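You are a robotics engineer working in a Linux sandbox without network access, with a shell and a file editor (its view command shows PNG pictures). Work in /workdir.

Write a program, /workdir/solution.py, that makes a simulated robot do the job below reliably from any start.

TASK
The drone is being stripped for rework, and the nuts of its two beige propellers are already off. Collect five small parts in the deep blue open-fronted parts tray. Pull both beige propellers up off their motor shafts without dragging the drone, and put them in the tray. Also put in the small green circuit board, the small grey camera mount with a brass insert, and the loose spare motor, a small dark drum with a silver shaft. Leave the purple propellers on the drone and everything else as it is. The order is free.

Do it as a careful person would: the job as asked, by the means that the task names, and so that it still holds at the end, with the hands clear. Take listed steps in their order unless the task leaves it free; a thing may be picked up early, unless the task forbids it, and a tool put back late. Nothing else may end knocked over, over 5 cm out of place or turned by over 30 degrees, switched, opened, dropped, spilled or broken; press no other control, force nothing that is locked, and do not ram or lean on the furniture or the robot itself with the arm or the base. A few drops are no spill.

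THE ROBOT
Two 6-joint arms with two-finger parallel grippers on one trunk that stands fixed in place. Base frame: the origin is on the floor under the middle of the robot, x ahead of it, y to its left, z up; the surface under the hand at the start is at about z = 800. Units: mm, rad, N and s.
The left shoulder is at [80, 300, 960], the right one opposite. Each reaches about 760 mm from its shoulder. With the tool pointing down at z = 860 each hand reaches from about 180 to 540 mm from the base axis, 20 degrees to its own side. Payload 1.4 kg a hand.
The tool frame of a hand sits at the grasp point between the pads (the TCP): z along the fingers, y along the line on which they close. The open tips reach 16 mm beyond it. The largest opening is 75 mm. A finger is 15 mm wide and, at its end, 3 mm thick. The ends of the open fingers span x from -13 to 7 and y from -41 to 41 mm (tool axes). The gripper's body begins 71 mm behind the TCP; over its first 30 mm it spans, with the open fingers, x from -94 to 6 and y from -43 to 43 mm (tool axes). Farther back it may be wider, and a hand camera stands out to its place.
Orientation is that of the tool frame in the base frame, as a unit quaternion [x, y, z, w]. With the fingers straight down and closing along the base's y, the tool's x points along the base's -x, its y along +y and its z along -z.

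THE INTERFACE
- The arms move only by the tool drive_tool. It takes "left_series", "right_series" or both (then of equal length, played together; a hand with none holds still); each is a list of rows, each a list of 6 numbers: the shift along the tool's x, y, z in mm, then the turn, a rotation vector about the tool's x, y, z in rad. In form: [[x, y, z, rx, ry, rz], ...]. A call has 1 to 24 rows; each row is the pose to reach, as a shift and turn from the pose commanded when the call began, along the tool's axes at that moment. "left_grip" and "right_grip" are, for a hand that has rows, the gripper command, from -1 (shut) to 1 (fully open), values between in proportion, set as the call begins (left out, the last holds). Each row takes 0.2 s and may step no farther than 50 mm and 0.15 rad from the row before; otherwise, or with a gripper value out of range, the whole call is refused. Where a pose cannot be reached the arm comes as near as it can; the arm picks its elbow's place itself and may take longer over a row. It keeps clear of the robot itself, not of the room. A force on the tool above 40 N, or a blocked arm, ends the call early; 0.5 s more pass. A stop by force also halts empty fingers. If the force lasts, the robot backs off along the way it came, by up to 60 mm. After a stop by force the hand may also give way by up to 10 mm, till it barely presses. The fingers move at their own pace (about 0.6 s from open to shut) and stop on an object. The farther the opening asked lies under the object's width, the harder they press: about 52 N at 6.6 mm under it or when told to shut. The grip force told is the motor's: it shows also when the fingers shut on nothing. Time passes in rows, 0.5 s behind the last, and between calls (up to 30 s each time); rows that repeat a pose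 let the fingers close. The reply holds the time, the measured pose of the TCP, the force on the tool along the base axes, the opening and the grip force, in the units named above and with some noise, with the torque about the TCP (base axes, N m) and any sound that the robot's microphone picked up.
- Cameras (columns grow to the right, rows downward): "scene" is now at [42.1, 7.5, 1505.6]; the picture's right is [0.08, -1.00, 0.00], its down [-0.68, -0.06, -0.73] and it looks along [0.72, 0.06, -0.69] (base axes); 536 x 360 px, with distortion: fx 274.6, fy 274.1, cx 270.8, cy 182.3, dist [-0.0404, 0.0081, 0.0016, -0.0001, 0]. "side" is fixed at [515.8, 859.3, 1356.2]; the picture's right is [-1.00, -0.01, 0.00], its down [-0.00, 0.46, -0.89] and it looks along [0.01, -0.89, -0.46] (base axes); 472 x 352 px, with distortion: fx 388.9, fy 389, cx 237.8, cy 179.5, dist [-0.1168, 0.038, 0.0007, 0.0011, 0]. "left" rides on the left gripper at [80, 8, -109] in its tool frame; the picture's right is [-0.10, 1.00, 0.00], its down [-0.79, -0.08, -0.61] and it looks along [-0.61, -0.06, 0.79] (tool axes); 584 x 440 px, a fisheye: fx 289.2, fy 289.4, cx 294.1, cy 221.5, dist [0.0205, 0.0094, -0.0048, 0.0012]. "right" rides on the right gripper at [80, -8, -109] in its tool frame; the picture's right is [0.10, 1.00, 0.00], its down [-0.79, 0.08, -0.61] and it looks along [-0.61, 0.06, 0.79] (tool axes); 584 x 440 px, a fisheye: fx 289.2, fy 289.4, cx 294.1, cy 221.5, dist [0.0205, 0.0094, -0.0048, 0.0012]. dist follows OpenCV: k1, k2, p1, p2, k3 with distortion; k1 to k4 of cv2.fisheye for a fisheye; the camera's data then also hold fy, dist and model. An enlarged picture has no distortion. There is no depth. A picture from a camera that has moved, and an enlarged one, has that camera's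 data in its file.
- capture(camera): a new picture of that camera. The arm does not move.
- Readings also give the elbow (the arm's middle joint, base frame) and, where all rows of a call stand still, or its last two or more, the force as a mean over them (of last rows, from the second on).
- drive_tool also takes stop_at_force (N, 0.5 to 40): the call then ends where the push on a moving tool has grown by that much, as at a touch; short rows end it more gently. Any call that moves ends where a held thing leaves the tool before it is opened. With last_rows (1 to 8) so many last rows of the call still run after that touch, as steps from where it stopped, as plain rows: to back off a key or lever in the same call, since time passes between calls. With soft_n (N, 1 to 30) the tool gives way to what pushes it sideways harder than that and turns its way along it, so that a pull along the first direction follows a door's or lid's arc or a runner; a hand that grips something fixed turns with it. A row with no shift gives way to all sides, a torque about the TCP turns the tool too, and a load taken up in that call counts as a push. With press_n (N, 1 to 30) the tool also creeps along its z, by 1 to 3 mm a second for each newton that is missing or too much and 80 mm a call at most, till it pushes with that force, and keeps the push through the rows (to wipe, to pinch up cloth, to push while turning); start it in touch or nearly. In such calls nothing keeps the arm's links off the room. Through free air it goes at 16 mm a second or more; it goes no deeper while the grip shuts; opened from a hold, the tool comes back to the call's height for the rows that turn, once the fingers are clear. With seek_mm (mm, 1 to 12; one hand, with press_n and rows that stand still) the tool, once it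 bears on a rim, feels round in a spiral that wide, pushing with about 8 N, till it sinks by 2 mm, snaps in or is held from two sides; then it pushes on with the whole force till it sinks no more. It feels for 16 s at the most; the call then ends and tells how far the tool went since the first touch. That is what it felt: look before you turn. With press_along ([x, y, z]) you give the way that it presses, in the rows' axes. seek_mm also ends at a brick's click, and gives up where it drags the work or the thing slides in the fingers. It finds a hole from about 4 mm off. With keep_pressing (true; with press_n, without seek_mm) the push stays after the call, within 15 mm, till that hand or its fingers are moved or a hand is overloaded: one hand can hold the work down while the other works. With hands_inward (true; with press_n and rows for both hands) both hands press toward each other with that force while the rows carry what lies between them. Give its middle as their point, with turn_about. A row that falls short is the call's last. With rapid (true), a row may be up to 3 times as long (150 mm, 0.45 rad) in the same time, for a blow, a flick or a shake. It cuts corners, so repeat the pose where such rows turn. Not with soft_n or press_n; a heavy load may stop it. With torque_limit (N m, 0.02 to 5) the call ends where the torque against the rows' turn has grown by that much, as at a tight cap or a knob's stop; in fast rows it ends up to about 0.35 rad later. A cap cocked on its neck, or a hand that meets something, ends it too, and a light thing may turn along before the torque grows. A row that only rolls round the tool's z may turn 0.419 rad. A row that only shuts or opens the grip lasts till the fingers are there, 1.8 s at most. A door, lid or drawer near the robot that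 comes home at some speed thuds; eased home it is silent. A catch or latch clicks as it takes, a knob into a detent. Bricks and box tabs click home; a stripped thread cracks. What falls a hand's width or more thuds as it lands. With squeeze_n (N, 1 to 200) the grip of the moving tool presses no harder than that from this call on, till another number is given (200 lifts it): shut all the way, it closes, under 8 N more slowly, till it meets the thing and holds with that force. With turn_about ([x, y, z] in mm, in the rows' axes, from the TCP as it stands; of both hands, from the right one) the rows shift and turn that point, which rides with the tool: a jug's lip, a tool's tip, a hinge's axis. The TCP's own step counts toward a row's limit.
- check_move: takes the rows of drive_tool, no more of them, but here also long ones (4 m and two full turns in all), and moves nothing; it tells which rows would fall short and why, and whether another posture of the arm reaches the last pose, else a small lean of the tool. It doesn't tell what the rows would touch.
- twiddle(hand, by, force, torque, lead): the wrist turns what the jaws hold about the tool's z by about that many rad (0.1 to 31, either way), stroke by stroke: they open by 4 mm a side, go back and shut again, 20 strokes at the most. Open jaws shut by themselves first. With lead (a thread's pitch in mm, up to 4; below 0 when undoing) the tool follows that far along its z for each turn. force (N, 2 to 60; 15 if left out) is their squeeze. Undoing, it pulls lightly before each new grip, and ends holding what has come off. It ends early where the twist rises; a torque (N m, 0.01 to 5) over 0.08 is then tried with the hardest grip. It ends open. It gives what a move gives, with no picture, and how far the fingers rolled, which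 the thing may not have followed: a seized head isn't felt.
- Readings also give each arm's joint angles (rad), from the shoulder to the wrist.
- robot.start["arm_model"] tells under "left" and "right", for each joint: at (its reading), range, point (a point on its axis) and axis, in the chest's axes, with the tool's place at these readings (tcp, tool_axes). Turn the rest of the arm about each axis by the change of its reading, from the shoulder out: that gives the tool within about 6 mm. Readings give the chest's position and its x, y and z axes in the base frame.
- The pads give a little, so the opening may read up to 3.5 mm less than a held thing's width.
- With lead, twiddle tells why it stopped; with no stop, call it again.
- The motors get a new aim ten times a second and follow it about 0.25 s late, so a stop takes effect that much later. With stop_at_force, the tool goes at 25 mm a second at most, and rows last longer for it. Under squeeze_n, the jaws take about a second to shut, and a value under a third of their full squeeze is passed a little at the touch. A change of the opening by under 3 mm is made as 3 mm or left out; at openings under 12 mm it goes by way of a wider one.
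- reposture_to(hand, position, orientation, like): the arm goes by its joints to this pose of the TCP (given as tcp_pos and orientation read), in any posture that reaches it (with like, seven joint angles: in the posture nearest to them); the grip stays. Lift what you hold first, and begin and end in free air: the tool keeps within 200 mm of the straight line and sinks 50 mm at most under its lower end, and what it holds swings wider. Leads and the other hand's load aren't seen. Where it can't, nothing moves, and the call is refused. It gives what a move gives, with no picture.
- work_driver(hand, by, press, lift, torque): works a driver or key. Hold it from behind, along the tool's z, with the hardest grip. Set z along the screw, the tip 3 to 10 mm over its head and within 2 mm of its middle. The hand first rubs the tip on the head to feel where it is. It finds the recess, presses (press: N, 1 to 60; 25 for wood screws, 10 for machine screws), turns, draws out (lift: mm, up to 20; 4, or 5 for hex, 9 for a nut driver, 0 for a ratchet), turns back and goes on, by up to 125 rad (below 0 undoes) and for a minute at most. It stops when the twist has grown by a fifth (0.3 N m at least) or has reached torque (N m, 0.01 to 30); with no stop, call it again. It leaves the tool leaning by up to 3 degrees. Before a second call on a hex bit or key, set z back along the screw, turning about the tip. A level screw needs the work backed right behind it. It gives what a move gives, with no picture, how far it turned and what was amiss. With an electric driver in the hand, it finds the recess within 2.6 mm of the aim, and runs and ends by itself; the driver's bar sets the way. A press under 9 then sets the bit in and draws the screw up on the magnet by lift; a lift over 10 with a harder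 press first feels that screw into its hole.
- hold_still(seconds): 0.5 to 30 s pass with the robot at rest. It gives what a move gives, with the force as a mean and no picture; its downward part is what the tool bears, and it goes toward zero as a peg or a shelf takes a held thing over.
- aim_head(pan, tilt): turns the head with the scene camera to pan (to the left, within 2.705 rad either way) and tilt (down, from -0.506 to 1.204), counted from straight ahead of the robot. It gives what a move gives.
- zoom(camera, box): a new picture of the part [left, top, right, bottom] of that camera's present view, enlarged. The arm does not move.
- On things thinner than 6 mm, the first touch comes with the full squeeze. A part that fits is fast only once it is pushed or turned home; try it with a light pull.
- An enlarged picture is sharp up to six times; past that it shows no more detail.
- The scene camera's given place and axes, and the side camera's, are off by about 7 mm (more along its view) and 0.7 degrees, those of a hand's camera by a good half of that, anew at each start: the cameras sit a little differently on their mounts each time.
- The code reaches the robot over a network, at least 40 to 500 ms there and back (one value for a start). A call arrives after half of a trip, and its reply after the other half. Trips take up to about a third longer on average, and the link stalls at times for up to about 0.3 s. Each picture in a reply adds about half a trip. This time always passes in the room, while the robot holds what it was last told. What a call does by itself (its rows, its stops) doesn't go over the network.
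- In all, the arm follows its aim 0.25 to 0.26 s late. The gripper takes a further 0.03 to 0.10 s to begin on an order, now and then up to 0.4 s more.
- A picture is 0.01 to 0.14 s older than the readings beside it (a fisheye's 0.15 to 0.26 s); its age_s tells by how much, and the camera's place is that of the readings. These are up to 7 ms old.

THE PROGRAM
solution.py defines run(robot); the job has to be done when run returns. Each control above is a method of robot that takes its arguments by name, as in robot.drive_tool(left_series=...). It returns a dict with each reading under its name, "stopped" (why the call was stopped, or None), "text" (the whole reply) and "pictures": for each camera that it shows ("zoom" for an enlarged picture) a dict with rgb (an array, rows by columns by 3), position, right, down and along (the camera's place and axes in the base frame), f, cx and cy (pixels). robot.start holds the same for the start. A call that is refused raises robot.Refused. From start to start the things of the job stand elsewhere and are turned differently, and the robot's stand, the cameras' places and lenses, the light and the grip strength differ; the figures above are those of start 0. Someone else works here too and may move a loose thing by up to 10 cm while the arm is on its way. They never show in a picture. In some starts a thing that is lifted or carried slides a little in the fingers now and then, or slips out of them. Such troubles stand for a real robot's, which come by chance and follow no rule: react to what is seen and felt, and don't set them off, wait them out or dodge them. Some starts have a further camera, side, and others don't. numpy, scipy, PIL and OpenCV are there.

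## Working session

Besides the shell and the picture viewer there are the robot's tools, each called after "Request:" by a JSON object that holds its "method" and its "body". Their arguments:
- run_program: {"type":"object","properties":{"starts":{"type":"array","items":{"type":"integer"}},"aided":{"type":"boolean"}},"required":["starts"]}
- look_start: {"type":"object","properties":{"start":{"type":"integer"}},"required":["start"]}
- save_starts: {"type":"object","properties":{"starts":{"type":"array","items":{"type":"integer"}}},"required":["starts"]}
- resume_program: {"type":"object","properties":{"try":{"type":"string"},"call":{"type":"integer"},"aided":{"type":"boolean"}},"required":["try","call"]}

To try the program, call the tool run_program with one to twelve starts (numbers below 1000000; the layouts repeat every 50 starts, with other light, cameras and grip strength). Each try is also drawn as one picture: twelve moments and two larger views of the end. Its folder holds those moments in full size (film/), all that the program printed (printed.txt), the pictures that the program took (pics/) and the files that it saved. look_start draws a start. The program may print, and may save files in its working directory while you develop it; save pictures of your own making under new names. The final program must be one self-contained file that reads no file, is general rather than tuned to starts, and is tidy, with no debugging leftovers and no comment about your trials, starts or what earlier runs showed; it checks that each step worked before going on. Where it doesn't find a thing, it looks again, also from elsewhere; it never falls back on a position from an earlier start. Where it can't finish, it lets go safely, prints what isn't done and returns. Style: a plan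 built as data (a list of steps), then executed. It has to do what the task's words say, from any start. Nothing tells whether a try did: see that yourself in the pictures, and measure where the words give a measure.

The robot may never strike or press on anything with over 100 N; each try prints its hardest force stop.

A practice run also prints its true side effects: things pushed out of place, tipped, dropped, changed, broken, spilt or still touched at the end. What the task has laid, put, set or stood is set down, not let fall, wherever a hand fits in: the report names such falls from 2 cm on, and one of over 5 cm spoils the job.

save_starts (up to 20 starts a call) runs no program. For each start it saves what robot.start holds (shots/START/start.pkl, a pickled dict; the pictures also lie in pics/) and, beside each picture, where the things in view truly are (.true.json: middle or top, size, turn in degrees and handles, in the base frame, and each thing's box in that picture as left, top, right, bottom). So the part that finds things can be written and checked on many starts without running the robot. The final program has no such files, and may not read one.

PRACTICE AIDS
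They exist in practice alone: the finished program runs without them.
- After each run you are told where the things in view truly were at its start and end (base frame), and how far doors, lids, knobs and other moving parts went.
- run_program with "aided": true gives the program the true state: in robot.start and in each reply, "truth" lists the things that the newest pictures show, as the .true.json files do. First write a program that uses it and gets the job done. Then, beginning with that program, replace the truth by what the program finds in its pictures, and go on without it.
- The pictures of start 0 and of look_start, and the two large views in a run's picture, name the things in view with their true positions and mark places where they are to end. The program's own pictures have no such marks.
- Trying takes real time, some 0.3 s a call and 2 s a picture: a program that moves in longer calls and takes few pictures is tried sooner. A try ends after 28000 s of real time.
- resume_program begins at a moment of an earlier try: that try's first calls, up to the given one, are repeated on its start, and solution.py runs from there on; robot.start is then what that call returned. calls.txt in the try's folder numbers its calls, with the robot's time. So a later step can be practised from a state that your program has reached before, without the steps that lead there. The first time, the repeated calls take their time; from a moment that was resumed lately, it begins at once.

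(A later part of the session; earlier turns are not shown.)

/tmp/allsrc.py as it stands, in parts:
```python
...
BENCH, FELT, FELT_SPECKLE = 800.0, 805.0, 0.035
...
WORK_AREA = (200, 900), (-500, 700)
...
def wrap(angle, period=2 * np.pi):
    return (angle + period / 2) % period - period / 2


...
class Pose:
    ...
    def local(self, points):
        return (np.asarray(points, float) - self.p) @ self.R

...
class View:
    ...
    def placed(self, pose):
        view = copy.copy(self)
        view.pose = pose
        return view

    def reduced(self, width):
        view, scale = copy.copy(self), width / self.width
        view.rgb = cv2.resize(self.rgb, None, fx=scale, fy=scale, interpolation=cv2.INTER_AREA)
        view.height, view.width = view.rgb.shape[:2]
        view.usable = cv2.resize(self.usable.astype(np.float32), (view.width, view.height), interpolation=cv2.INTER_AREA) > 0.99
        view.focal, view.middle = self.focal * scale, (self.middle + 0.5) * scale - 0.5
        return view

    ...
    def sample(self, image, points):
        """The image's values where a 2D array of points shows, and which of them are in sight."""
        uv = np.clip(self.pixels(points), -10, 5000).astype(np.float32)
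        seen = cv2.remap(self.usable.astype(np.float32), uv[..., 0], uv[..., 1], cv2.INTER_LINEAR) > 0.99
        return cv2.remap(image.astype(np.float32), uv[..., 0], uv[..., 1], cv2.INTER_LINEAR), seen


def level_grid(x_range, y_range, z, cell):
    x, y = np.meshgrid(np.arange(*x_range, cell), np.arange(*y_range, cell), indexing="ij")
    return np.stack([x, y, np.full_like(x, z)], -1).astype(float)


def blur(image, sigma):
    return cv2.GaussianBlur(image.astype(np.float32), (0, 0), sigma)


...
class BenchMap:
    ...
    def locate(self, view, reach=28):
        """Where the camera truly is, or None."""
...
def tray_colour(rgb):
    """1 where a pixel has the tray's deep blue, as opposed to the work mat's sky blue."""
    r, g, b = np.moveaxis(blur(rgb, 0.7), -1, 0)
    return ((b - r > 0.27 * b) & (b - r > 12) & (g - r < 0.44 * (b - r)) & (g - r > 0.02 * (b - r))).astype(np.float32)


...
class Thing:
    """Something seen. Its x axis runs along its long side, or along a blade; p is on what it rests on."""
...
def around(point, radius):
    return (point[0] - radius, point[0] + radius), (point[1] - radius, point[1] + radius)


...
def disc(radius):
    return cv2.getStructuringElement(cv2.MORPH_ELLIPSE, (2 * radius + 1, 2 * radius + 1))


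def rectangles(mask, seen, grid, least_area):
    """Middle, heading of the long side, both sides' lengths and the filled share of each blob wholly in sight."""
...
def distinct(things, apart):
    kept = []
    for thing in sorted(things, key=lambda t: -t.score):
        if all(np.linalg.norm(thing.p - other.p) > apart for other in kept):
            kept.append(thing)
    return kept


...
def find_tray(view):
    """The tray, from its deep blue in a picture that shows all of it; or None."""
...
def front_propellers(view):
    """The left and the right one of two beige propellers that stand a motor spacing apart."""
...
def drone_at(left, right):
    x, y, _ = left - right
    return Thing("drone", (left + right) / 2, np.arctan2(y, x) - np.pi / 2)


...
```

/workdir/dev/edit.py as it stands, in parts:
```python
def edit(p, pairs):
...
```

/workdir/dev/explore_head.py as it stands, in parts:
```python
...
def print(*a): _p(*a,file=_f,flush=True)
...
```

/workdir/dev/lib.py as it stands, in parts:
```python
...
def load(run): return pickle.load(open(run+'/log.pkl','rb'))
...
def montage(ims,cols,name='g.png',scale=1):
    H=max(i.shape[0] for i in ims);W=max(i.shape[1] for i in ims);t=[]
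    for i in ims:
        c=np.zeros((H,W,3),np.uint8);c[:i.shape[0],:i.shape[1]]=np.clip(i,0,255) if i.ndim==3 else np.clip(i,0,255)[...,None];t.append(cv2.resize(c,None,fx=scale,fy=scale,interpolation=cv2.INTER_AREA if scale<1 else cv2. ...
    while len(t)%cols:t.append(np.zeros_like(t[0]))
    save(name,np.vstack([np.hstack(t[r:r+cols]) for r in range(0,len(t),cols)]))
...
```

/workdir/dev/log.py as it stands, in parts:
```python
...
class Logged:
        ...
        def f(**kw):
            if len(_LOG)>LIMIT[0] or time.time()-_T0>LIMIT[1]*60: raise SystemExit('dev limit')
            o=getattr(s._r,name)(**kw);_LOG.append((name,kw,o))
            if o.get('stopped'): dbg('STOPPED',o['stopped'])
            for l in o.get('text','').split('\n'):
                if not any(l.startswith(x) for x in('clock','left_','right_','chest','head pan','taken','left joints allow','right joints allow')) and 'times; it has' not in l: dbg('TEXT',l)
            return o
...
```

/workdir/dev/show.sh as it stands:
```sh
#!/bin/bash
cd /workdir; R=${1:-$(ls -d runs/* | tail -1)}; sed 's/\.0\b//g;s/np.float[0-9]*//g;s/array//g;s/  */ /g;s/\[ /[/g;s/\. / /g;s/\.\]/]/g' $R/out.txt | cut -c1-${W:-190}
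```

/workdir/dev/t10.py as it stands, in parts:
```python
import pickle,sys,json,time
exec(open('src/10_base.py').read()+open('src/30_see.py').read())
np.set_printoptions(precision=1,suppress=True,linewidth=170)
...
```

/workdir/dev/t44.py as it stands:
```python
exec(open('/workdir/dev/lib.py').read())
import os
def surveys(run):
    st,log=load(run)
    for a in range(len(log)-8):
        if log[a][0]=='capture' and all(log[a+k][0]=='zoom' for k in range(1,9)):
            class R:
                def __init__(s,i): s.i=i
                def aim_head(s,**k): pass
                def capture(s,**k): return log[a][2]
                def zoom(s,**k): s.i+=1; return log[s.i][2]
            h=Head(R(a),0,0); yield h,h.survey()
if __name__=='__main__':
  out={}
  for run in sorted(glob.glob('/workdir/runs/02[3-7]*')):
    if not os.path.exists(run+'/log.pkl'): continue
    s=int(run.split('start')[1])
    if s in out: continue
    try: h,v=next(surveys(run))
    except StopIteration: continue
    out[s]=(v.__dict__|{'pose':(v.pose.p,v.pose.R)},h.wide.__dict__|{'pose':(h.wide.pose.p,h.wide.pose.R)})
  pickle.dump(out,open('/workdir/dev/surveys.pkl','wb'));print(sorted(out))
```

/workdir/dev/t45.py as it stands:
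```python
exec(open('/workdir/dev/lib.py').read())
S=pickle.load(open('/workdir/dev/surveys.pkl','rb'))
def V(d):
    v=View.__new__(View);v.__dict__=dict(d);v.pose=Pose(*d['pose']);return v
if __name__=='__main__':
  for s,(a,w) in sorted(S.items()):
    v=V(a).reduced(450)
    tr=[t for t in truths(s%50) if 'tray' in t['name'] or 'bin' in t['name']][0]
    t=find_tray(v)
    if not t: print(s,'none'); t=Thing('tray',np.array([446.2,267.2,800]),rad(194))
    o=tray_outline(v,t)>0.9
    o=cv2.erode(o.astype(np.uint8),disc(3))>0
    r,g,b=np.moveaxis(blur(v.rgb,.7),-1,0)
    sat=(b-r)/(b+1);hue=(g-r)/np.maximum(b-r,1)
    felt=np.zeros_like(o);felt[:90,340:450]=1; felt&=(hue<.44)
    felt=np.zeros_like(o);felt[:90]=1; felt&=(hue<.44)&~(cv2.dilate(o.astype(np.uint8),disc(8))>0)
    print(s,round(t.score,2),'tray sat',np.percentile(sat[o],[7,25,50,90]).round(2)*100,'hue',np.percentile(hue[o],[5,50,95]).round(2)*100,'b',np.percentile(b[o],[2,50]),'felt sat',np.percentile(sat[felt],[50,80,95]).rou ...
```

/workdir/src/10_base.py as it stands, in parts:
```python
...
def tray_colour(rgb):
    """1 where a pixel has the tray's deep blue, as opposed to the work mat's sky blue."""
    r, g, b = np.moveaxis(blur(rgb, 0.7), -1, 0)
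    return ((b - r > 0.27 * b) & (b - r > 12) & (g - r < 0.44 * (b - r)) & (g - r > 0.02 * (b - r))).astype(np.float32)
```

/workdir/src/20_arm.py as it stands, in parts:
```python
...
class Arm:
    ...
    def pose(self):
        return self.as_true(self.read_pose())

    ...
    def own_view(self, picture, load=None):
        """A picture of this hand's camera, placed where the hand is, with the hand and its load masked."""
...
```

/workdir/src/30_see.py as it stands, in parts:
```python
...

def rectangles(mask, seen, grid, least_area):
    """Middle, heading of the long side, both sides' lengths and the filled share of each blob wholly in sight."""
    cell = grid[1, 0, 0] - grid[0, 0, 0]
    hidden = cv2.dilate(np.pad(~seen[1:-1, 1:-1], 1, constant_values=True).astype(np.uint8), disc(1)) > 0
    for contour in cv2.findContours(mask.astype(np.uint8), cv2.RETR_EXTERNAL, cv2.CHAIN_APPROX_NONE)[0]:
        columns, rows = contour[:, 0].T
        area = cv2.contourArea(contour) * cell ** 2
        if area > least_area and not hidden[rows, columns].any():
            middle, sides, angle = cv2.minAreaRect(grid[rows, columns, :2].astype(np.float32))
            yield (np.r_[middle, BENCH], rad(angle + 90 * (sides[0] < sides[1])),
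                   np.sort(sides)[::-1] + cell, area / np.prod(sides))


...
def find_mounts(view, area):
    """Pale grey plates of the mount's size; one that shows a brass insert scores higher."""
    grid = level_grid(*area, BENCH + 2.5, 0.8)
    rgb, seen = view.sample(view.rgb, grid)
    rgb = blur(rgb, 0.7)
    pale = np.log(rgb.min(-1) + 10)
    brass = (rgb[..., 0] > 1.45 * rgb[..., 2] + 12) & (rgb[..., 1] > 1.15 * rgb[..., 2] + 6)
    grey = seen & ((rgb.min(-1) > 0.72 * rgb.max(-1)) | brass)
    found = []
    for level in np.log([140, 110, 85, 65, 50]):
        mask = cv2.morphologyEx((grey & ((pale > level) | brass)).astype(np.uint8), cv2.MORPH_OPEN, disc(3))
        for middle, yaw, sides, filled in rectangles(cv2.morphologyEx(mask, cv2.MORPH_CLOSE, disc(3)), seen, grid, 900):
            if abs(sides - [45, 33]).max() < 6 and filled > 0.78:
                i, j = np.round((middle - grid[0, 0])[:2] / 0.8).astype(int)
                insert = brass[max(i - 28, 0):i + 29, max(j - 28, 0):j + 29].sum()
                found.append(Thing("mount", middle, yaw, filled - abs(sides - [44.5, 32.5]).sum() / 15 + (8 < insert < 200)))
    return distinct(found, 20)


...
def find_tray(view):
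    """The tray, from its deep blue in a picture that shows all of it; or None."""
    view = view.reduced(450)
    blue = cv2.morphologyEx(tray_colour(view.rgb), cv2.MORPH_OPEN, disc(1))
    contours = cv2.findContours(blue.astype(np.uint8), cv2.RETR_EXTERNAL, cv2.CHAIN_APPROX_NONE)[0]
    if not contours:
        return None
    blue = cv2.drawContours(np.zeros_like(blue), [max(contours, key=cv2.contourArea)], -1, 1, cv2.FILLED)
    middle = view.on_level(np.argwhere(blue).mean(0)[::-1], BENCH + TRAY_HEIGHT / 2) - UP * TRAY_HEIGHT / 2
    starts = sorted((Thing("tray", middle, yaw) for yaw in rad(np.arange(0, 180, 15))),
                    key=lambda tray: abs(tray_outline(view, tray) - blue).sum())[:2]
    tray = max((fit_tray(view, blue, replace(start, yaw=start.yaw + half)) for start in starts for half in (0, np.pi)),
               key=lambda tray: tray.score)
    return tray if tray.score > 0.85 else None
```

```bash
cd /workdir; cat > dev/t48.py <<'E'
exec(open('/workdir/dev/t44.py').read().split("if __name__")[0])
ims=[]
for k,(h,v) in enumerate(surveys('/workdir/runs/028_start57')):
    t=find_tray(v); print(k,t)
    w=v.reduced(450)
    if k in (0,1,2): ims+= [w.rgb, tray_colour(w.rgb)*255]
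    if k==2: break
montage(ims,2)
E
python3 dev/t48.py;  W=150 dev/show.sh runs/028_start57 | grep "survey\|TROUB\|blue" | head
```

```text
0 None
1 Thing(kind='tray', p=array([443.8, 262.9, 800. ]), yaw=np.float64(3.399841408417709), score=np.float64(0.8734996169805527))
2 None
[18] TROUBLE the tray is not to be seen
[32] survey [447.5 267.6 800 ] 195 0.87 ('mount', ([528.9, -72.2, 800 ]), 111, 0.79) ('motor', ([558.5, 100.5, 800 ]), 0, 1.73) ('board', ([389.3, 133
[42] blue beside 0
[52] TROUBLE the mount is not where it was
[74] blue beside 0
[91] blue beside 0
[108] TROUBLE the tray is not to be seen
[126] TROUBLE the tray is not to be seen
[144] TROUBLE the tray is not to be seen
[162] TROUBLE the tray is not to be seen
```

View /workdir/view/g.png

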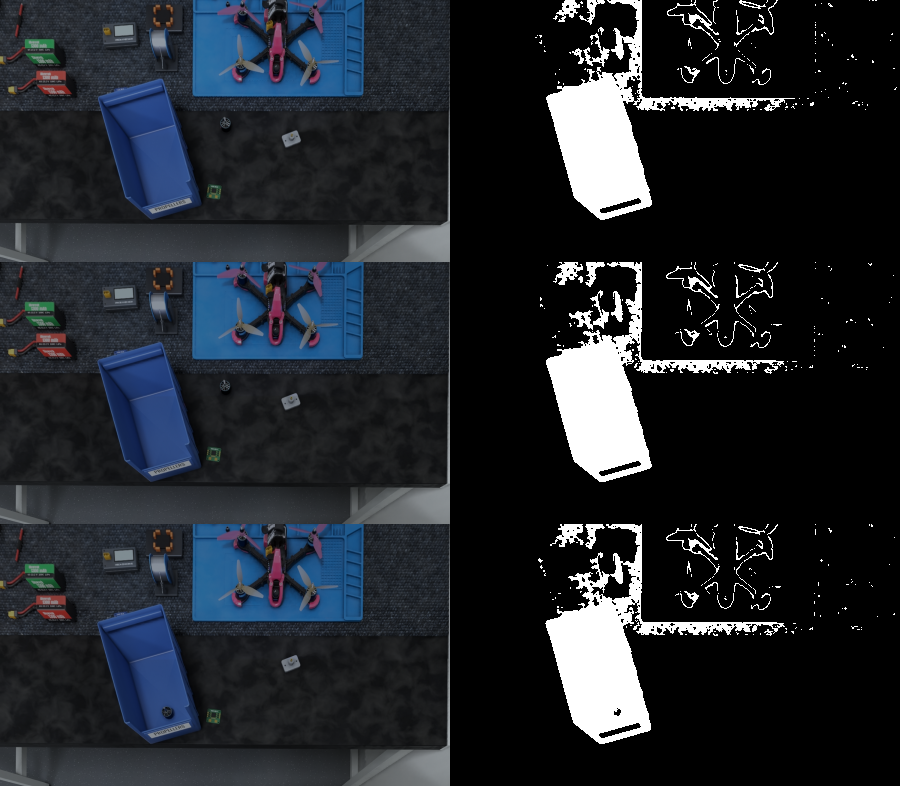

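```bash
cd /workdir; sed -i 's/b - r > 0.27 \* b/b - r > 0.38 * b/' src/10_base.py; python3 dev/t48.py; for s in 57 66 60 65 69 53 64; do echo == $s; W=170 dev/show.sh runs/028_start$s | grep -v "glide\|fix" | grep -B4 -A2 "TROUBLE the \(mount\|motor\|fingers\|propeller\)" | head -12; done
```

```text
0 Thing(kind='tray', p=array([443.4, 261.3, 800. ]), yaw=np.float64(3.403626256732076), score=np.float64(0.9660059846937656))
1 Thing(kind='tray', p=array([442.5, 261.9, 800. ]), yaw=np.float64(3.40133704756909), score=np.float64(0.9684443846344948))
2 Thing(kind='tray', p=array([442.6, 262.8, 800. ]), yaw=np.float64(3.4011968018809515), score=np.float64(0.968931632116437))
== 57
[48] STEP put the camera mount in the tray 64.9
[48] grip mount left lean 42 32 62 17
[50] seen mount (([-1.1, -2.7, 0 ]), 0, 1.54)
[52] seen mount None
[52] TROUBLE the mount is not where it was
[63] STEP put the camera mount in the tray 79.5
[63] grip mount left lean 42 32 62 17
== 66
[34] out T[372, 194, 806, 127, 0]
[35] STEP put the camera mount in the tray 60
[35] grip mount left lean 42 44 74 9
[37] seen mount None
[37] TROUBLE the mount is not where it was
[49] survey [396.8 141.6 800 ] 123 0.98 ('mount', ([463.1, -197.6, 800 ]), 10, 1.92) ('board', ([346.9, -155.6, 800 ]), 148, 0.53) ('propeller', ([648.3, -86.5, 838.5]), 
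[49] STEP put the camera mount in the tray 73
== 60
[35] STEP put the camera mount in the tray 66.9
[35] grip mount left lean 42 44 74 15
[37] seen mount (([3.2, -0.7, 0 ]), 1, 1.38)
[39] seen mount None
[39] TROUBLE the mount is not where it was
[50] survey [445.7 259.2 800 ] 277 0.98 ('mount', ([559 , -76.5, 800 ]), 84, 1.87) ('board', ([512.6, 101.5, 800 ]), 41, 0.52) ('propeller', ([717.2, 16.9, 838.5]), 4, 0.
[50] STEP put the camera mount in the tray 82.3
== 65
[34] STEP put the camera mount in the tray 63.3
[34] grip mount left lean 42 44 74 15
[36] seen mount (([2 , -0.2, 0 ]), 2, 1.39)
[38] seen mount None
[38] TROUBLE the mount is not where it was
[49] survey [456.5 418.5 800 ] 108 0.97 ('mount', ([555.2, -39.7, 800 ]), 93, 1.86) ('board', ([595.5, 137.6, 800 ]), 166, 0.55) ('propeller', ([742.9, 112.5, 838.5]), 4,
[49] STEP put the camera mount in the tray 79.3
== 69
[44] survey [437.1 306.8 800 ] 294 0.97 ('mount', ([472.1, -223.1, 800 ]), 25, 1.89) ('motor', ([432., 53., 800]), 0, 1.73) ('board', ([310.4, 59.8, 800 ]), 121, 0.55) ('
[44] grip motor left lean 0 28 58 32
[46] seen motor (([0.5, 0 , 0 ]), 0, 1.18)
[48] seen motor None
[48] TROUBLE the motor is not where it was
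[59] survey [436.8 306.6 800 ] 294 0.97 ('mount', ([472.1, -223.1, 800 ]), 25, 1.89) ('motor', ([443 , 125.5, 800 ]), 0, 1.8) ('board', ([310.4, 59.9, 800 ]), 121, 0.54) 
[59] STEP put the spare motor in the tray 104.1
== 53
[175] STEP put the first propeller in the tray 324.6
[175] grip propeller left lean 42 13 75 29
[177] seen propeller (([0.6, -1.1, 0 ]), 0, 1.14)
[179] seen propeller None
[179] TROUBLE the propeller is not where it was
[190] survey [486.8 419.1 800 ] 263 0.97 ('propeller', ([430 , 207.3, 800 ]), 6, 0.95) ('propeller', ([750.6, 121.4, 838.5]), -1, 0.61)
[190] STEP put the first propeller in the tray 352.7
== 64
[23] seen motor (([0.5, 0.5, 0 ]), 0, 1.41)
[25] lean [-0.3 -0.2 0.3]
[26] down [-0.4 -0.1 -0.2] T[437, 41, 802, 23, 0]
[27] shut 0 [-0.4 0.2 -0.1] T[437, 41, 802, 23, 0]
[28] TROUBLE the fingers missed the motor
[40] survey [447.7 319.1 800 ] 284 0.96 ('mount', ([497.2, 125.9, 800 ]), 12, 1.88) ('motor', ([436., 32., 800]), 0, 1.78) ('board', ([493.6, -46 , 800 ]), 180, 0.54) ('p
[40] STEP put the spare motor in the tray 72.9
```

```bash
cd /workdir; cat > dev/t49.py <<'E'
exec(open('/workdir/dev/lib.py').read())
ims=[]
for s,i in ((57,51),(66,36),(60,38),(65,37)):
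    st,log=load(f'/workdir/runs/028_start{s}')
    ims.append(log[i][2]['pictures']['left']['rgb'])
montage(ims,2,scale=.9)
E
python3 dev/t49.py
```

```text
(no output)
```

View /workdir/view/g.png

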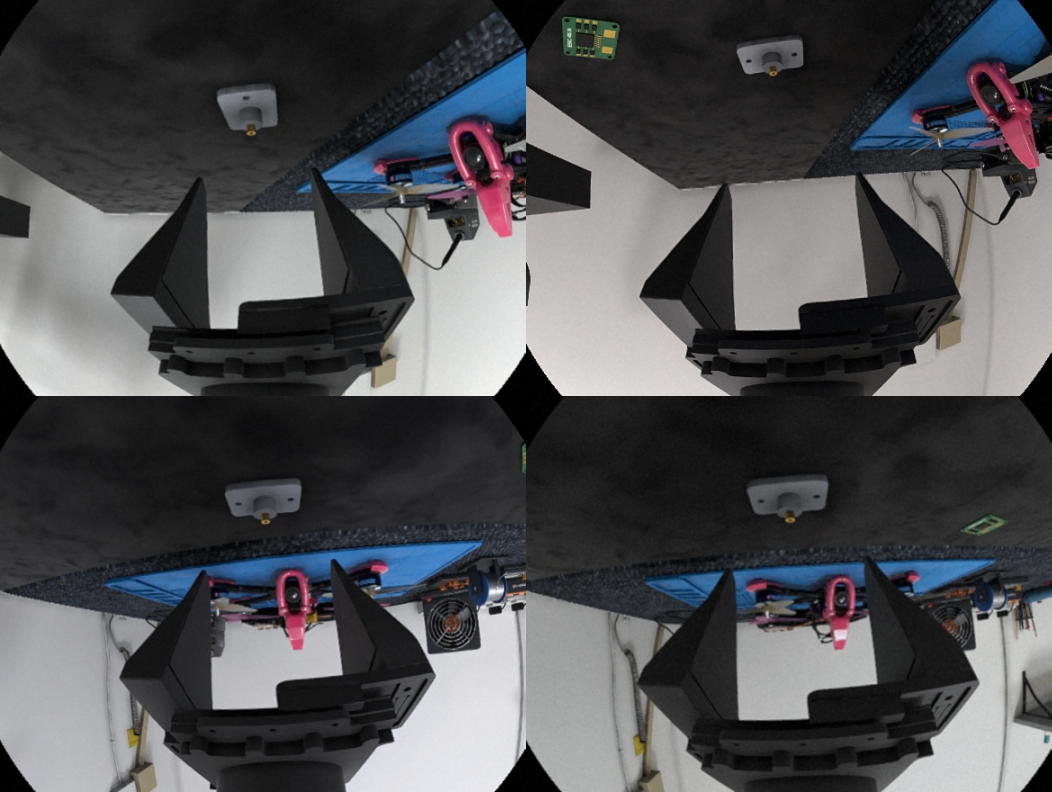

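```bash
cd /workdir; cat > dev/t50.py <<'E'
exec(open('/workdir/dev/lib.py').read())
import re,os
dbg=lambda *a:None
def restore(path):
    class U(pickle.Unpickler):
        def persistent_load(s,n): return None if n in('robot','None_') else globals()[n]
    return U(open(path,'rb')).load()
NAME={'board':'circuit board','mount':'printed camera mount','motor':'spare motor','propeller':'propeller'}
if __name__=='__main__':
  out=[]
  for run in sorted(glob.glob(sys.argv[1])):
    st,log=load(run);cks=sorted(int(f.split('_')[-1][:-4]) for f in glob.glob(run+'/ck_*.pkl'))
    for l in open(run+'/out.txt'):
        m=re.match(r'\[(\d+)\] seen (\w+)',l)
        if not m: continue
        i=int(m[1])-1;side=log[i][1]['camera']
        try: job=restore(run+'/ck_%d.pkl'%max(c for c in cks if c<=i))
        except Exception as e: print(e);continue
        arm=getattr(job,side);arm.reply=next(o for n,k,o in log[i::-1] if n=='drive_tool')
        v=arm.own_view(log[i][2]['pictures'][side]);fix=job.map.locate(v,45)
        if not fix: continue
        v=v.placed(fix.pose)
        aim=arm.pose().p
        out.append((run.split('/')[-1],i,m[2],'None' not in l,v.__dict__|{'pose':(v.pose.p,v.pose.R)},aim,[(t.kind,t.p,t.yaw) for t in job.loose]))
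  pickle.dump(out,open(sys.argv[2],'wb'));print(len(out))
E
time python3 dev/t50.py '/workdir/runs/028*' dev/hand028.pkl; time python3 dev/t50.py '/workdir/runs/027*' dev/hand027.pkl | tail -3
```

```text
144
171
real	1m35.820s
user	1m32.435s
sys	0m3.479s

real	1m58.122s
user	1m50.002s
sys	0m3.697s
```

```bash
cd /workdir; cat > dev/t51.py <<'E'
exec(open('/workdir/dev/t45.py').read().split("if __name__")[0])
H=pickle.load(open('/workdir/dev/hand028.pkl','rb'))+pickle.load(open('/workdir/dev/hand027.pkl','rb'))
old=find_mounts
def new(view, area):
    grid = level_grid(*area, BENCH + 2.5, 0.8)
    rgb, seen = view.sample(view.rgb, grid)
    rgb = blur(rgb, 0.7)
    pale = np.log(rgb.min(-1) + 10)
    brass = (rgb[..., 0] > 1.35 * rgb[..., 2] + 10) & (rgb[..., 1] > 1.12 * rgb[..., 2] + 5)
    grey = seen & ((rgb.min(-1) > 0.68 * rgb.max(-1)) | brass)
    found = []
    for level in np.log([140, 110, 85, 65, 50]):
        mask = cv2.morphologyEx((grey & ((pale > level) | brass)).astype(np.uint8), cv2.MORPH_OPEN, disc(3))
        mask = cv2.morphologyEx(mask, cv2.MORPH_CLOSE, disc(3))
        cv2.drawContours(mask, cv2.findContours(mask, cv2.RETR_EXTERNAL, cv2.CHAIN_APPROX_SIMPLE)[0], -1, 1, cv2.FILLED)
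        for middle, yaw, sides, filled in rectangles(cv2.morphologyEx(mask, cv2.MORPH_OPEN, disc(RR)), seen, grid, 900):
            if abs(sides - [45, 33]).max() < 6 and filled > 0.78:
                i, j = np.round((middle - grid[0, 0])[:2] / 0.8).astype(int)
                insert = brass[max(i - 36, 0):i + 37, max(j - 36, 0):j + 37].sum()
                found.append(Thing("mount", middle, yaw, filled - abs(sides - [44.5, 32.5]).sum() / 15 + (8 < insert < 260)))
    return distinct(found, 20)
for run,i,kind,ok,v,aim,loose in H:
    if kind!='mount': continue
    v=V(v);m=[l for l in loose if l[0]=='mount']
    if not m: continue
    p,yaw=m[0][1:];row=f"{run} {i} {ok:d} h{aim[2]-800:.0f}"
    for f,RR in ((old,0),(new,11),(new,14)):
        t=min(f(v,around(aim,160)),key=lambda t:np.linalg.norm(t.p-p),default=None)
        row+=' | '+(f"{(t.p-p)[:2]} {np.degrees(wrap(t.yaw-yaw,np.pi)):.0f} {t.score:.2f}" if t else 'None').ljust(26)
    print(row)
for s,(a,w) in sorted(S.items()):
    RR=14
    print(s,[[round(float(t.score),2) for t in f(V(a),WORK_AREA)] for f in (old,new)],end='; ')
E
python3 dev/t51.py
```

```text
028_start52 36 1 h110 | [-1. -1.] 0 1.90           | [-1.  -0.9] 0 1.85         | [-1. -1.] -1 1.78         
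028_start52 38 1 h60 | [-1.1 -1.1] 0 1.80         | [-1.1 -1.1] 0 1.78         | [-1.3 -0.8] 0 1.74        
028_start53 57 1 h114 | [-0.7 -0.1] 0 1.81         | [-0.7 -0.1] 0 1.78         | [-0.7 -0.1] 0 1.76        
028_start53 59 1 h59 | [-0.5  0.2] 0 1.80         | [-0.5 -0.1] -1 1.79        | [-1.  -0.1] 1 1.80        
028_start56 36 1 h114 | [ 0.1 -0.4] -0 1.88        | [-0.6 -0.2] -0 1.80        | [-0.1 -0.3] -0 1.74       
028_start56 38 1 h65 | [-58.2 -24.2] 12 1.90      | [-58.1 -24.3] 14 1.82      | [-58.1 -24.1] 12 1.78     
028_start56 41 1 h111 | [-71.7 -29. ] 11 1.84      | [-71.7 -29.1] 11 1.81      | [-72.2 -29.3] 14 1.83     
028_start56 43 1 h114 | [-71.5 -29. ] 12 1.86      | [-71.7 -29.1] 12 1.87      | [-72.1 -29. ] 11 1.83     
028_start56 45 1 h62 | [-71. -29.] 11 1.79        | [-71.2 -28.9] 12 1.81      | [-71.6 -28.9] 11 1.83     
028_start57 49 1 h111 | [-1.3 -1.7] -0 1.60        | [-1.3 -1.7] -0 1.59        | [-1.2 -1.9] -0 1.61       
028_start57 51 0 h61 | None                       | None                       | None                      
028_start57 65 1 h113 | [-0.1  1.3] 0 1.66         | [-0.1  1.2] 0 1.66         | [-0.1  1.2] -0 1.67       
028_start57 67 0 h60 | None                       | [ 0.2 -0.8] 1 1.57         | [ 0.2 -0.8] 1 1.58        
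028_start58 36 1 h110 | [-1.6 -0.9] 0 1.89         | [-1.6 -0.9] 0 1.87         | [-1.6 -0.7] 2 1.78        
028_start58 38 1 h60 | [-1.7 -1.1] -0 1.81        | [-1.6 -1.1] -0 1.78        | [-1.5 -1.1] 0 1.77        
028_start59 59 1 h110 | [-1.9 -0.8] 0 1.78         | [-1.7 -0.7] 1 1.75         | [-1.9 -0.7] -0 1.73       
028_start59 61 1 h56 | [-2.3 -0.7] 0 1.76         | [-2.5 -0.7] -1 1.74        | [-2.4 -0.7] -1 1.78       
028_start60 36 1 h114 | None                       | [ 0.4 -0.1] 3 1.50         | [ 0.4 -0.1] 3 1.48        
028_start60 38 0 h60 | None                       | None                       | None                      
028_start60 52 1 h112 | [ 2.8 -0.2] 0 1.39         | [0.8 0. ] 1 1.76           | [0.8 0.5] 1 1.71          
028_start60 54 0 h58 | None                       | [ 2.6 -0.5] 0 1.50         | [ 2.5 -0.6] -1 1.50       
028_start62 37 1 h113 | [-0.7 -0.9] -0 1.90        | [-0.7 -0.8] -0 1.88        | [-0.9 -0.4] -0 1.82       
028_start62 39 1 h68 | [-0.8 -1.2] -1 1.81        | [-0.7 -1.2] -0 1.79        | [-0.7 -1.1] -0 1.78       
028_start64 57 1 h112 | [-0.3 -0.4] -0 1.87        | [-0.3 -0.4] 0 1.84         | [-0.4 -0.4] 0 1.83        
028_start64 59 1 h59 | [-0.3  0.1] -0 1.91        | [-0.4  0. ] -1 1.87        | [-0.4  0. ] -0 1.79       
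028_start65 35 1 h111 | [2.  0.3] 2 1.42           | [0.5 0.2] 2 1.68           | [0.5 0.9] 3 1.64          
028_start65 37 0 h58 | None                       | [ 1.6 -0. ] -3 1.58        | [1.6 0.4] -3 1.60         
028_start65 51 0 h112 | None                       | [0.9 0.5] 1 1.52           | [1.  0.6] 3 1.52          
028_start65 53 1 h59 | [2.7 0.2] 0 1.54           | [ 2.  -0.1] 0 1.67         | [ 1.9 -0.2] -0 1.68       
028_start66 36 0 h111 | None                       | [-0.9 -3.7] -2 1.33        | [-0.9 -3.3] -1 1.44       
028_start66 50 1 h109 | [-0.7  0.9] 0 1.91         | [-1.   0.8] -0 1.82        | [-0.8  0.8] -0 1.75       
028_start66 52 1 h58 | [-0.6  1. ] 0 1.90         | [-0.7  1. ] 0 1.88         | [-0.6  1. ] -0 1.81       
028_start69 80 1 h110 | [-0.5  1.2] -0 1.88        | [-0.5  1. ] -1 1.81        | [-0.4  1.1] -0 1.78       
028_start69 82 1 h61 | [-0.3  1. ] -0 1.82        | [-0.3  1. ] -1 1.79        | [-0.7  0.8] -1 1.81       
027_start50 36 1 h112 | [-0.6 -0.9] -0 1.85        | [-0.6 -0.7] 1 1.84         | [-0.8 -0.8] 2 1.77        
027_start50 38 1 h59 | [-0.4 -1.1] -1 1.85        | [-0.6 -1.2] -0 1.81        | [-0.9 -1.9] -1 1.70       
027_start51 36 1 h114 | [-0.4 -0.4] 0 1.72         | [-0.3 -0.6] 0 1.81         | [-0.5 -0.6] 1 1.72        
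027_start51 38 1 h61 | [ 1.1 -1. ] -1 1.55        | [ 0.7 -0.9] -0 1.62        | [ 0.6 -0.9] 1 1.65        
027_start52 39 1 h110 | [-1.  -0.9] -1 1.91        | [-1.1 -0.8] -1 1.84        | [-0.8 -1.3] -1 1.82       
027_start52 41 1 h59 | [-0.9 -1.1] -0 1.77        | [-1. -1.] -1 1.76          | [-1.2 -0.4] -1 1.81       
027_start53 56 1 h112 | [-0.8  0. ] -0 1.82        | [-0.8  0.1] -0 1.79        | [-0.8  0.2] 1 1.77        
027_start53 58 1 h65 | [-0.5  0.3] 0 1.79         | [-0.5  0.3] 0 1.75         | [-0.6  0.3] 0 1.73        
027_start54 37 1 h111 | [-0.3 -0.7] 0 1.64         | [-0.3 -0.7] -0 1.60        | [-0.1 -0.9] 0 1.70        
027_start54 39 0 h61 | None                       | [ 1.3 -2.2] 0 1.65         | [ 1.3 -2.2] 0 1.63        
027_start54 54 1 h112 | [ 0.1 -1. ] 0 1.84         | [ 0.3 -1.2] 0 1.84         | [ 0.1 -1. ] 0 1.87        
027_start54 56 0 h56 | None                       | [ 2.2 -3. ] -0 1.67        | [ 2.  -3.2] 0 1.70        
027_start55 39 1 h111 | [-0.6  0.4] 0 1.84         | [-0.6  0.4] 0 1.81         | [-0.6  0.4] -0 1.78       
027_start55 41 1 h59 | [-0.1  0. ] 0 1.88         | [-0. -0.] 0 1.85           | [-0.1  0. ] 0 1.79        
027_start56 37 1 h112 | [ 0.1 -0.3] 0 1.90         | [-0.1 -0.1] 1 1.86         | [-0.4 -0.3] -1 1.75       
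027_start56 39 1 h62 | [ 0.6 -0.3] 0 1.70         | [ 0.7 -0.4] 0 1.69         | [ 0.8 -0.4] -0 1.68       
027_start57 50 1 h109 | [-1.4 -1.2] 0 1.58         | [-1.4 -1.4] -0 1.61        | [-1.5 -1.2] -0 1.64       
027_start57 52 0 h63 | None                       | [-0.3 -4.4] -0 1.49        | [-0.2 -4.5] -0 1.52       
027_start57 66 1 h113 | [-1.3 -1.5] 0 1.57         | [-1.2 -1.5] 1 1.62         | [-1.3 -1.6] 1 1.62        
027_start57 68 0 h60 | None                       | [-0.8 -4.2] -0 1.53        | [-0.8 -4.2] 0 1.56        
027_start66 37 0 h113 | None                       | [-1.2 -3.6] 0 1.49         | [-1.2 -3.6] 0 1.48        
027_start66 51 1 h110 | [-0.8  0.9] -0 1.90        | [-0.9  0.9] 0 1.90         | [-0.9  0.9] -0 1.80       
027_start66 53 1 h57 | [-11.6  -0.8] 0 1.91       | [-11.6  -0.8] 0 1.83       | [-11.6  -0.7] 0 1.74      
027_start66 56 1 h100 | [-56.9  -7.2] 7 1.91       | [-56.9  -7.3] 6 1.80       | [-56.7  -7.2] 6 1.81      
027_start66 58 1 h103 | [-56.5  -6.9] 6 1.91       | [-56.7  -7. ] 6 1.81       | [-56.6  -6.9] 6 1.82      
027_start66 60 1 h58 | [-56.2  -6.7] 6 1.87       | [-56.4  -6.7] 6 1.82       | [-56.3  -6.7] 6 1.78      
027_start69 63 1 h109 | [-0.6  1.1] -1 1.90        | [-0.6  1.1] -1 1.83        | [-0.7  1. ] -1 1.76       
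027_start69 65 1 h58 | [-0.4  1.1] -0 1.82        | [-0.4  1.1] -0 1.78        | [-1.1  0.8] -0 1.78       
027_start75 36 1 h111 | [-0.1 -1. ] -0 1.82        | [-0.1 -0.9] -0 1.84        | [-0.2 -1. ] 1 1.65        
027_start75 38 0 h53 | None                       | [ 1.3 -1.5] 0 1.68         | [ 1.  -1.8] 0 1.65        
027_start75 51 1 h112 | [-0.5 -0.7] 0 1.64         | [-0.2 -0.7] 0 1.85         | [-0.3 -0.7] -0 1.68       
027_start75 53 0 h58 | None                       | [ 1.  -1.4] 0 1.73         | [ 0.9 -1.2] 1 1.60        
027_start76 37 1 h113 | [1.5 1.2] 1 1.35           | [0.6 0.9] 2 1.53           | [0.3 0.9] 1 1.62          
027_start76 39 0 h55 | None                       | [3.7 2. ] -1 1.36          | [3.3 1.7] -2 1.45         
027_start76 52 1 h111 | [2.1 1.6] 1 1.33           | [1.1 1.1] 0 1.49           | [0.6 1.1] 0 1.61          
027_start76 54 0 h59 | None                       | [3.7 2.2] -1 1.37          | [3.5 1.9] -1 1.45         
0 [[1.85, 0.41, 0.22], [1.8, 0.68, 0.47, 0.47, 0.44, 0.42, 0.18]]; 1 [[1.86, 0.44], [1.74, 0.43, 0.17]]; 2 [[0.47], [0.46, 0.45, 0.11]]; 3 [[1.87, 0.4], [1.81, 0.48, 0.48]]; 4 [[1.95], [1.88, 0.41]]; 5 [[1.91, 0.44, 0.24], [1.87, 0.57, 0.37, 0.21]]; 6 [[1.75], [1.73]]; 7 [[1.92, 0.48, 0.25], [1.79, 0.36, 0.23]]; 11 [[1.91, 0.48], [1.79, 0.51, 0.48, 0.4, 0.2, 0.19]]; 12 [[1.93, 0.3, 0.22], [1.82, 0.24, 0.14]]; 13 [[1.88, 0.44], [1.76, 0.39]]; 16 [[1.87, 0.28, 0.2], [1.79, 0.74, 0.21, 0.16]]; 19 [[1.86, 0.23, 0.2], [1.84, 0.18, 0.17]]; 21 [[1.87, 0.49, 0.27], [1.82, 0.37, 0.21]]; 50 [[1.91, 0.19], [1.74, 0.22, 0.13]]; 51 [[1.9, 0.48], [1.75, 0.42]]; 52 [[1.91, 0.37, 0.26], [1.74, 0.38, 0.18]]; 53 [[1.78, 0.38], [1.73, 1.33, 0.45]]; 54 [[1.95, 0.34], [1.87, 1.18, 0.48, 0.48, 0.28]]; 55 [[1.91, 0.25, 0.2], [1.85, 0.54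, 0.17]]; 56 [[1.88, 0.5, 0.26], [1.82, 0.44, 0.27, 0.21]]; 57 [[1.91, 0.27, 0.25], [1.7, 0.23, 0.2]]; 66 [[1.83, 0.22], [1.78, 0.72, 0.14]]; 69 [[1.89], [1.83, 0.44, 0.36, 0.22]]; 75 [[1.84, 0.32, 0.22], [1.74, 0.35, 0.19]]; 76 [[1.91, 0.32, 0.25], [1.74, 0.73, 0.45, 0.19]]; 
```

```bash
cd /workdir; cat > /tmp/e.py <<'E'
exec(open('/workdir/dev/edit.py').read())
edit('src/30_see.py',[
("""    brass = (rgb[..., 0] > 1.45 * rgb[..., 2] + 12) & (rgb[..., 1] > 1.15 * rgb[..., 2] + 6)
    grey = seen & ((rgb.min(-1) > 0.72 * rgb.max(-1)) | brass)""","""    brass = (rgb[..., 0] > 1.35 * rgb[..., 2] + 10) & (rgb[..., 1] > 1.12 * rgb[..., 2] + 5)
    grey = seen & ((rgb.min(-1) > 0.7 * rgb.max(-1)) | brass)"""),
(("        for middle, yaw, sides, filled in rectangles(cv2.morphologyEx(mask, cv2.MORPH_CLOSE, disc(3))","    return distinct(found, 20)"),
"""        plate = cv2.morphologyEx(without_holes(cv2.morphologyEx(mask, cv2.MORPH_CLOSE, disc(3))), cv2.MORPH_OPEN, disc(10))
        for middle, yaw, sides, filled in rectangles(plate, seen, grid, 900):
            if abs(sides - [45, 33]).max() < 7 and filled > 0.78:
                i, j = np.round((middle - grid[0, 0])[:2] / 0.8).astype(int)
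                insert = brass[max(i - 34, 0):i + 35, max(j - 34, 0):j + 35].sum()
                found.append(Thing("mount", middle, yaw, filled - abs(sides - [44.5, 32.5]).sum() / 15 + (6 < insert < 260)))
"""),
("def rectangles(mask,","""def outlines(mask):
    return cv2.findContours(mask.astype(np.uint8), cv2.RETR_EXTERNAL, cv2.CHAIN_APPROX_NONE)[0]


def without_holes(mask):
    return cv2.drawContours(mask.astype(np.uint8), outlines(mask), -1, 1, cv2.FILLED)


def rectangles(mask,"""),
("in cv2.findContours(mask.astype(np.uint8), cv2.RETR_EXTERNAL, cv2.CHAIN_APPROX_NONE)[0]:\n        columns","in outlines(mask):\n        columns"),
("""    contours = cv2.findContours(blue.astype(np.uint8), cv2.RETR_EXTERNAL, cv2.CHAIN_APPROX_NONE)[0]
""","""    contours = outlines(blue)
"""),
])
E
python3 /tmp/e.py; cat > dev/t52.py <<'E'
exec(open('/workdir/dev/t45.py').read().split("if __name__")[0])
H=pickle.load(open('/workdir/dev/hand028.pkl','rb'))+pickle.load(open('/workdir/dev/hand027.pkl','rb'))
n=0
for run,i,kind,ok,v,aim,loose in H:
    if kind!='mount': continue
    f=find_mounts(V(v),around(aim,160));n+=1
    if len([t for t in f if t.score>.7])!=1: print(run,i,[(t.p,t.score) for t in f])
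print(n)
for s,(a,w) in sorted(S.items()):
    v=V(a);d=drone_at(*[p.p for p in front_propellers(v)])
    print(s,[(round(float(t.score),2),int(d.pose.local(t.p)[0])) for t in find_mounts(v,WORK_AREA) if t.score>.5],end='; ')
E
python3 dev/t52.py
```

```text
028_start57 51 []
028_start60 38 []
028_start69 108 [(array([428.8,  12.3, 800. ]), np.float64(1.8341029122554589)), (array([307. ,  57.4, 800. ]), np.float64(1.3508715237685227))]
027_start69 91 [(array([429.6,  10.7, 800. ]), np.float64(1.8091770286224564)), (array([309.6,  56. , 800. ]), np.float64(1.4712318319368987))]
80
0 [(1.83, -286)]; 1 [(1.85, -242)]; Traceback (most recent call last):
  File "/workdir/dev/t52.py", line 10, in <module>
    v=V(a);d=drone_at(*[p.p for p in front_propellers(v)])
                                     ~~~~~~~~~~~~~~~~^^^
  File "allsrc", line 1332, in front_propellers
Trouble: the drone's beige propellers are not to be seen
```

```bash
cd /workdir; cat > dev/t53.py <<'E'
exec(open('/workdir/dev/t45.py').read().split("if __name__")[0])
H=pickle.load(open('/workdir/dev/hand028.pkl','rb'))+pickle.load(open('/workdir/dev/hand027.pkl','rb'))
ims=[]
for run,i,kind,ok,v,aim,loose in H:
    if (run,i) in (('028_start69',108),('027_start69',91),('028_start57',51),('028_start60',38)):
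        v=V(v);p=np.array([307,57,800]) if '69' in run else [l for l in loose if l[0]=='mount'][0][1]
        grid=level_grid(*around(p,50),802.5,.8);rgb,seen=v.sample(v.rgb,grid);rgb=blur(rgb,.7)
        brass = (rgb[..., 0] > 1.35 * rgb[..., 2] + 10) & (rgb[..., 1] > 1.12 * rgb[..., 2] + 5)
        grey = seen & ((rgb.min(-1) > 0.7 * rgb.max(-1)) | brass)
        ims+=[rgb*1.5]+[(grey&((rgb.min(-1)+10>l)|brass))*255 for l in (110,85,65,50)]
montage(ims,5,scale=1.5)
E
python3 dev/t53.py
```

```text
(no output)
```

View /workdir/view/g.png

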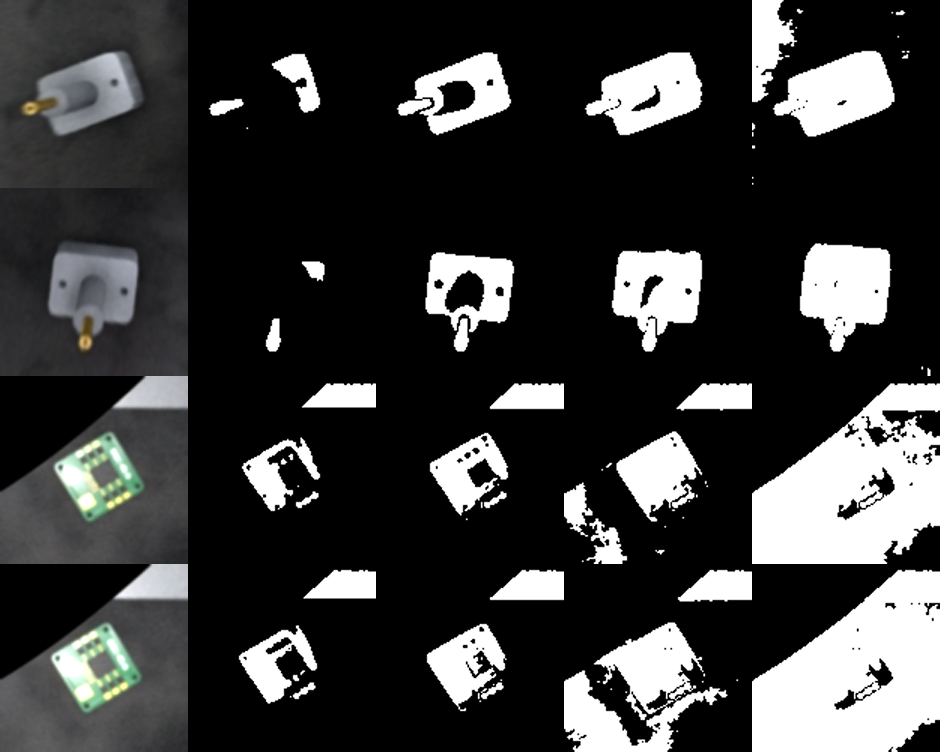

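```bash
cd /workdir; cat > /tmp/e.py <<'E'
exec(open('/workdir/dev/edit.py').read())
edit('src/30_see.py',[
("if abs(sides - [45, 33]).max() < 7 and filled > 0.78:","if 41 < sides[0] < 55 and 29 < sides[1] < 42 and filled > 0.78:"),
])
E
python3 /tmp/e.py; sed -i 's/^    v=V(a);d=/    if s==2: continue\n    v=V(a);d=/' dev/t52.py; python3 dev/t52.py
```

```text
028_start60 38 []
80
0 [(1.83, -286)]; 1 [(1.85, -242)]; 3 [(1.83, -256), (0.55, -29)]; 4 [(1.93, -193)]; 5 [(1.87, -164)]; 6 [(1.73, -234)]; 7 [(1.89, -161)]; 11 [(1.87, -236)]; 12 [(1.9, -217), (0.59, -29)]; 13 [(1.85, -287)]; 16 [(1.8, -181)]; 19 [(1.82, -175)]; 21 [(1.84, -185)]; 50 [(1.87, -281)]; 51 [(1.87, -234)]; 52 [(1.89, -287)]; 53 [(1.76, -259)]; 54 [(1.92, -195)]; 55 [(1.89, -165)]; 56 [(1.86, -228)]; 57 [(1.87, -163)]; 66 [(1.84, -186)]; 69 [(1.86, -170)]; 75 [(1.83, -187)]; 76 [(1.88, -152)]; 
```

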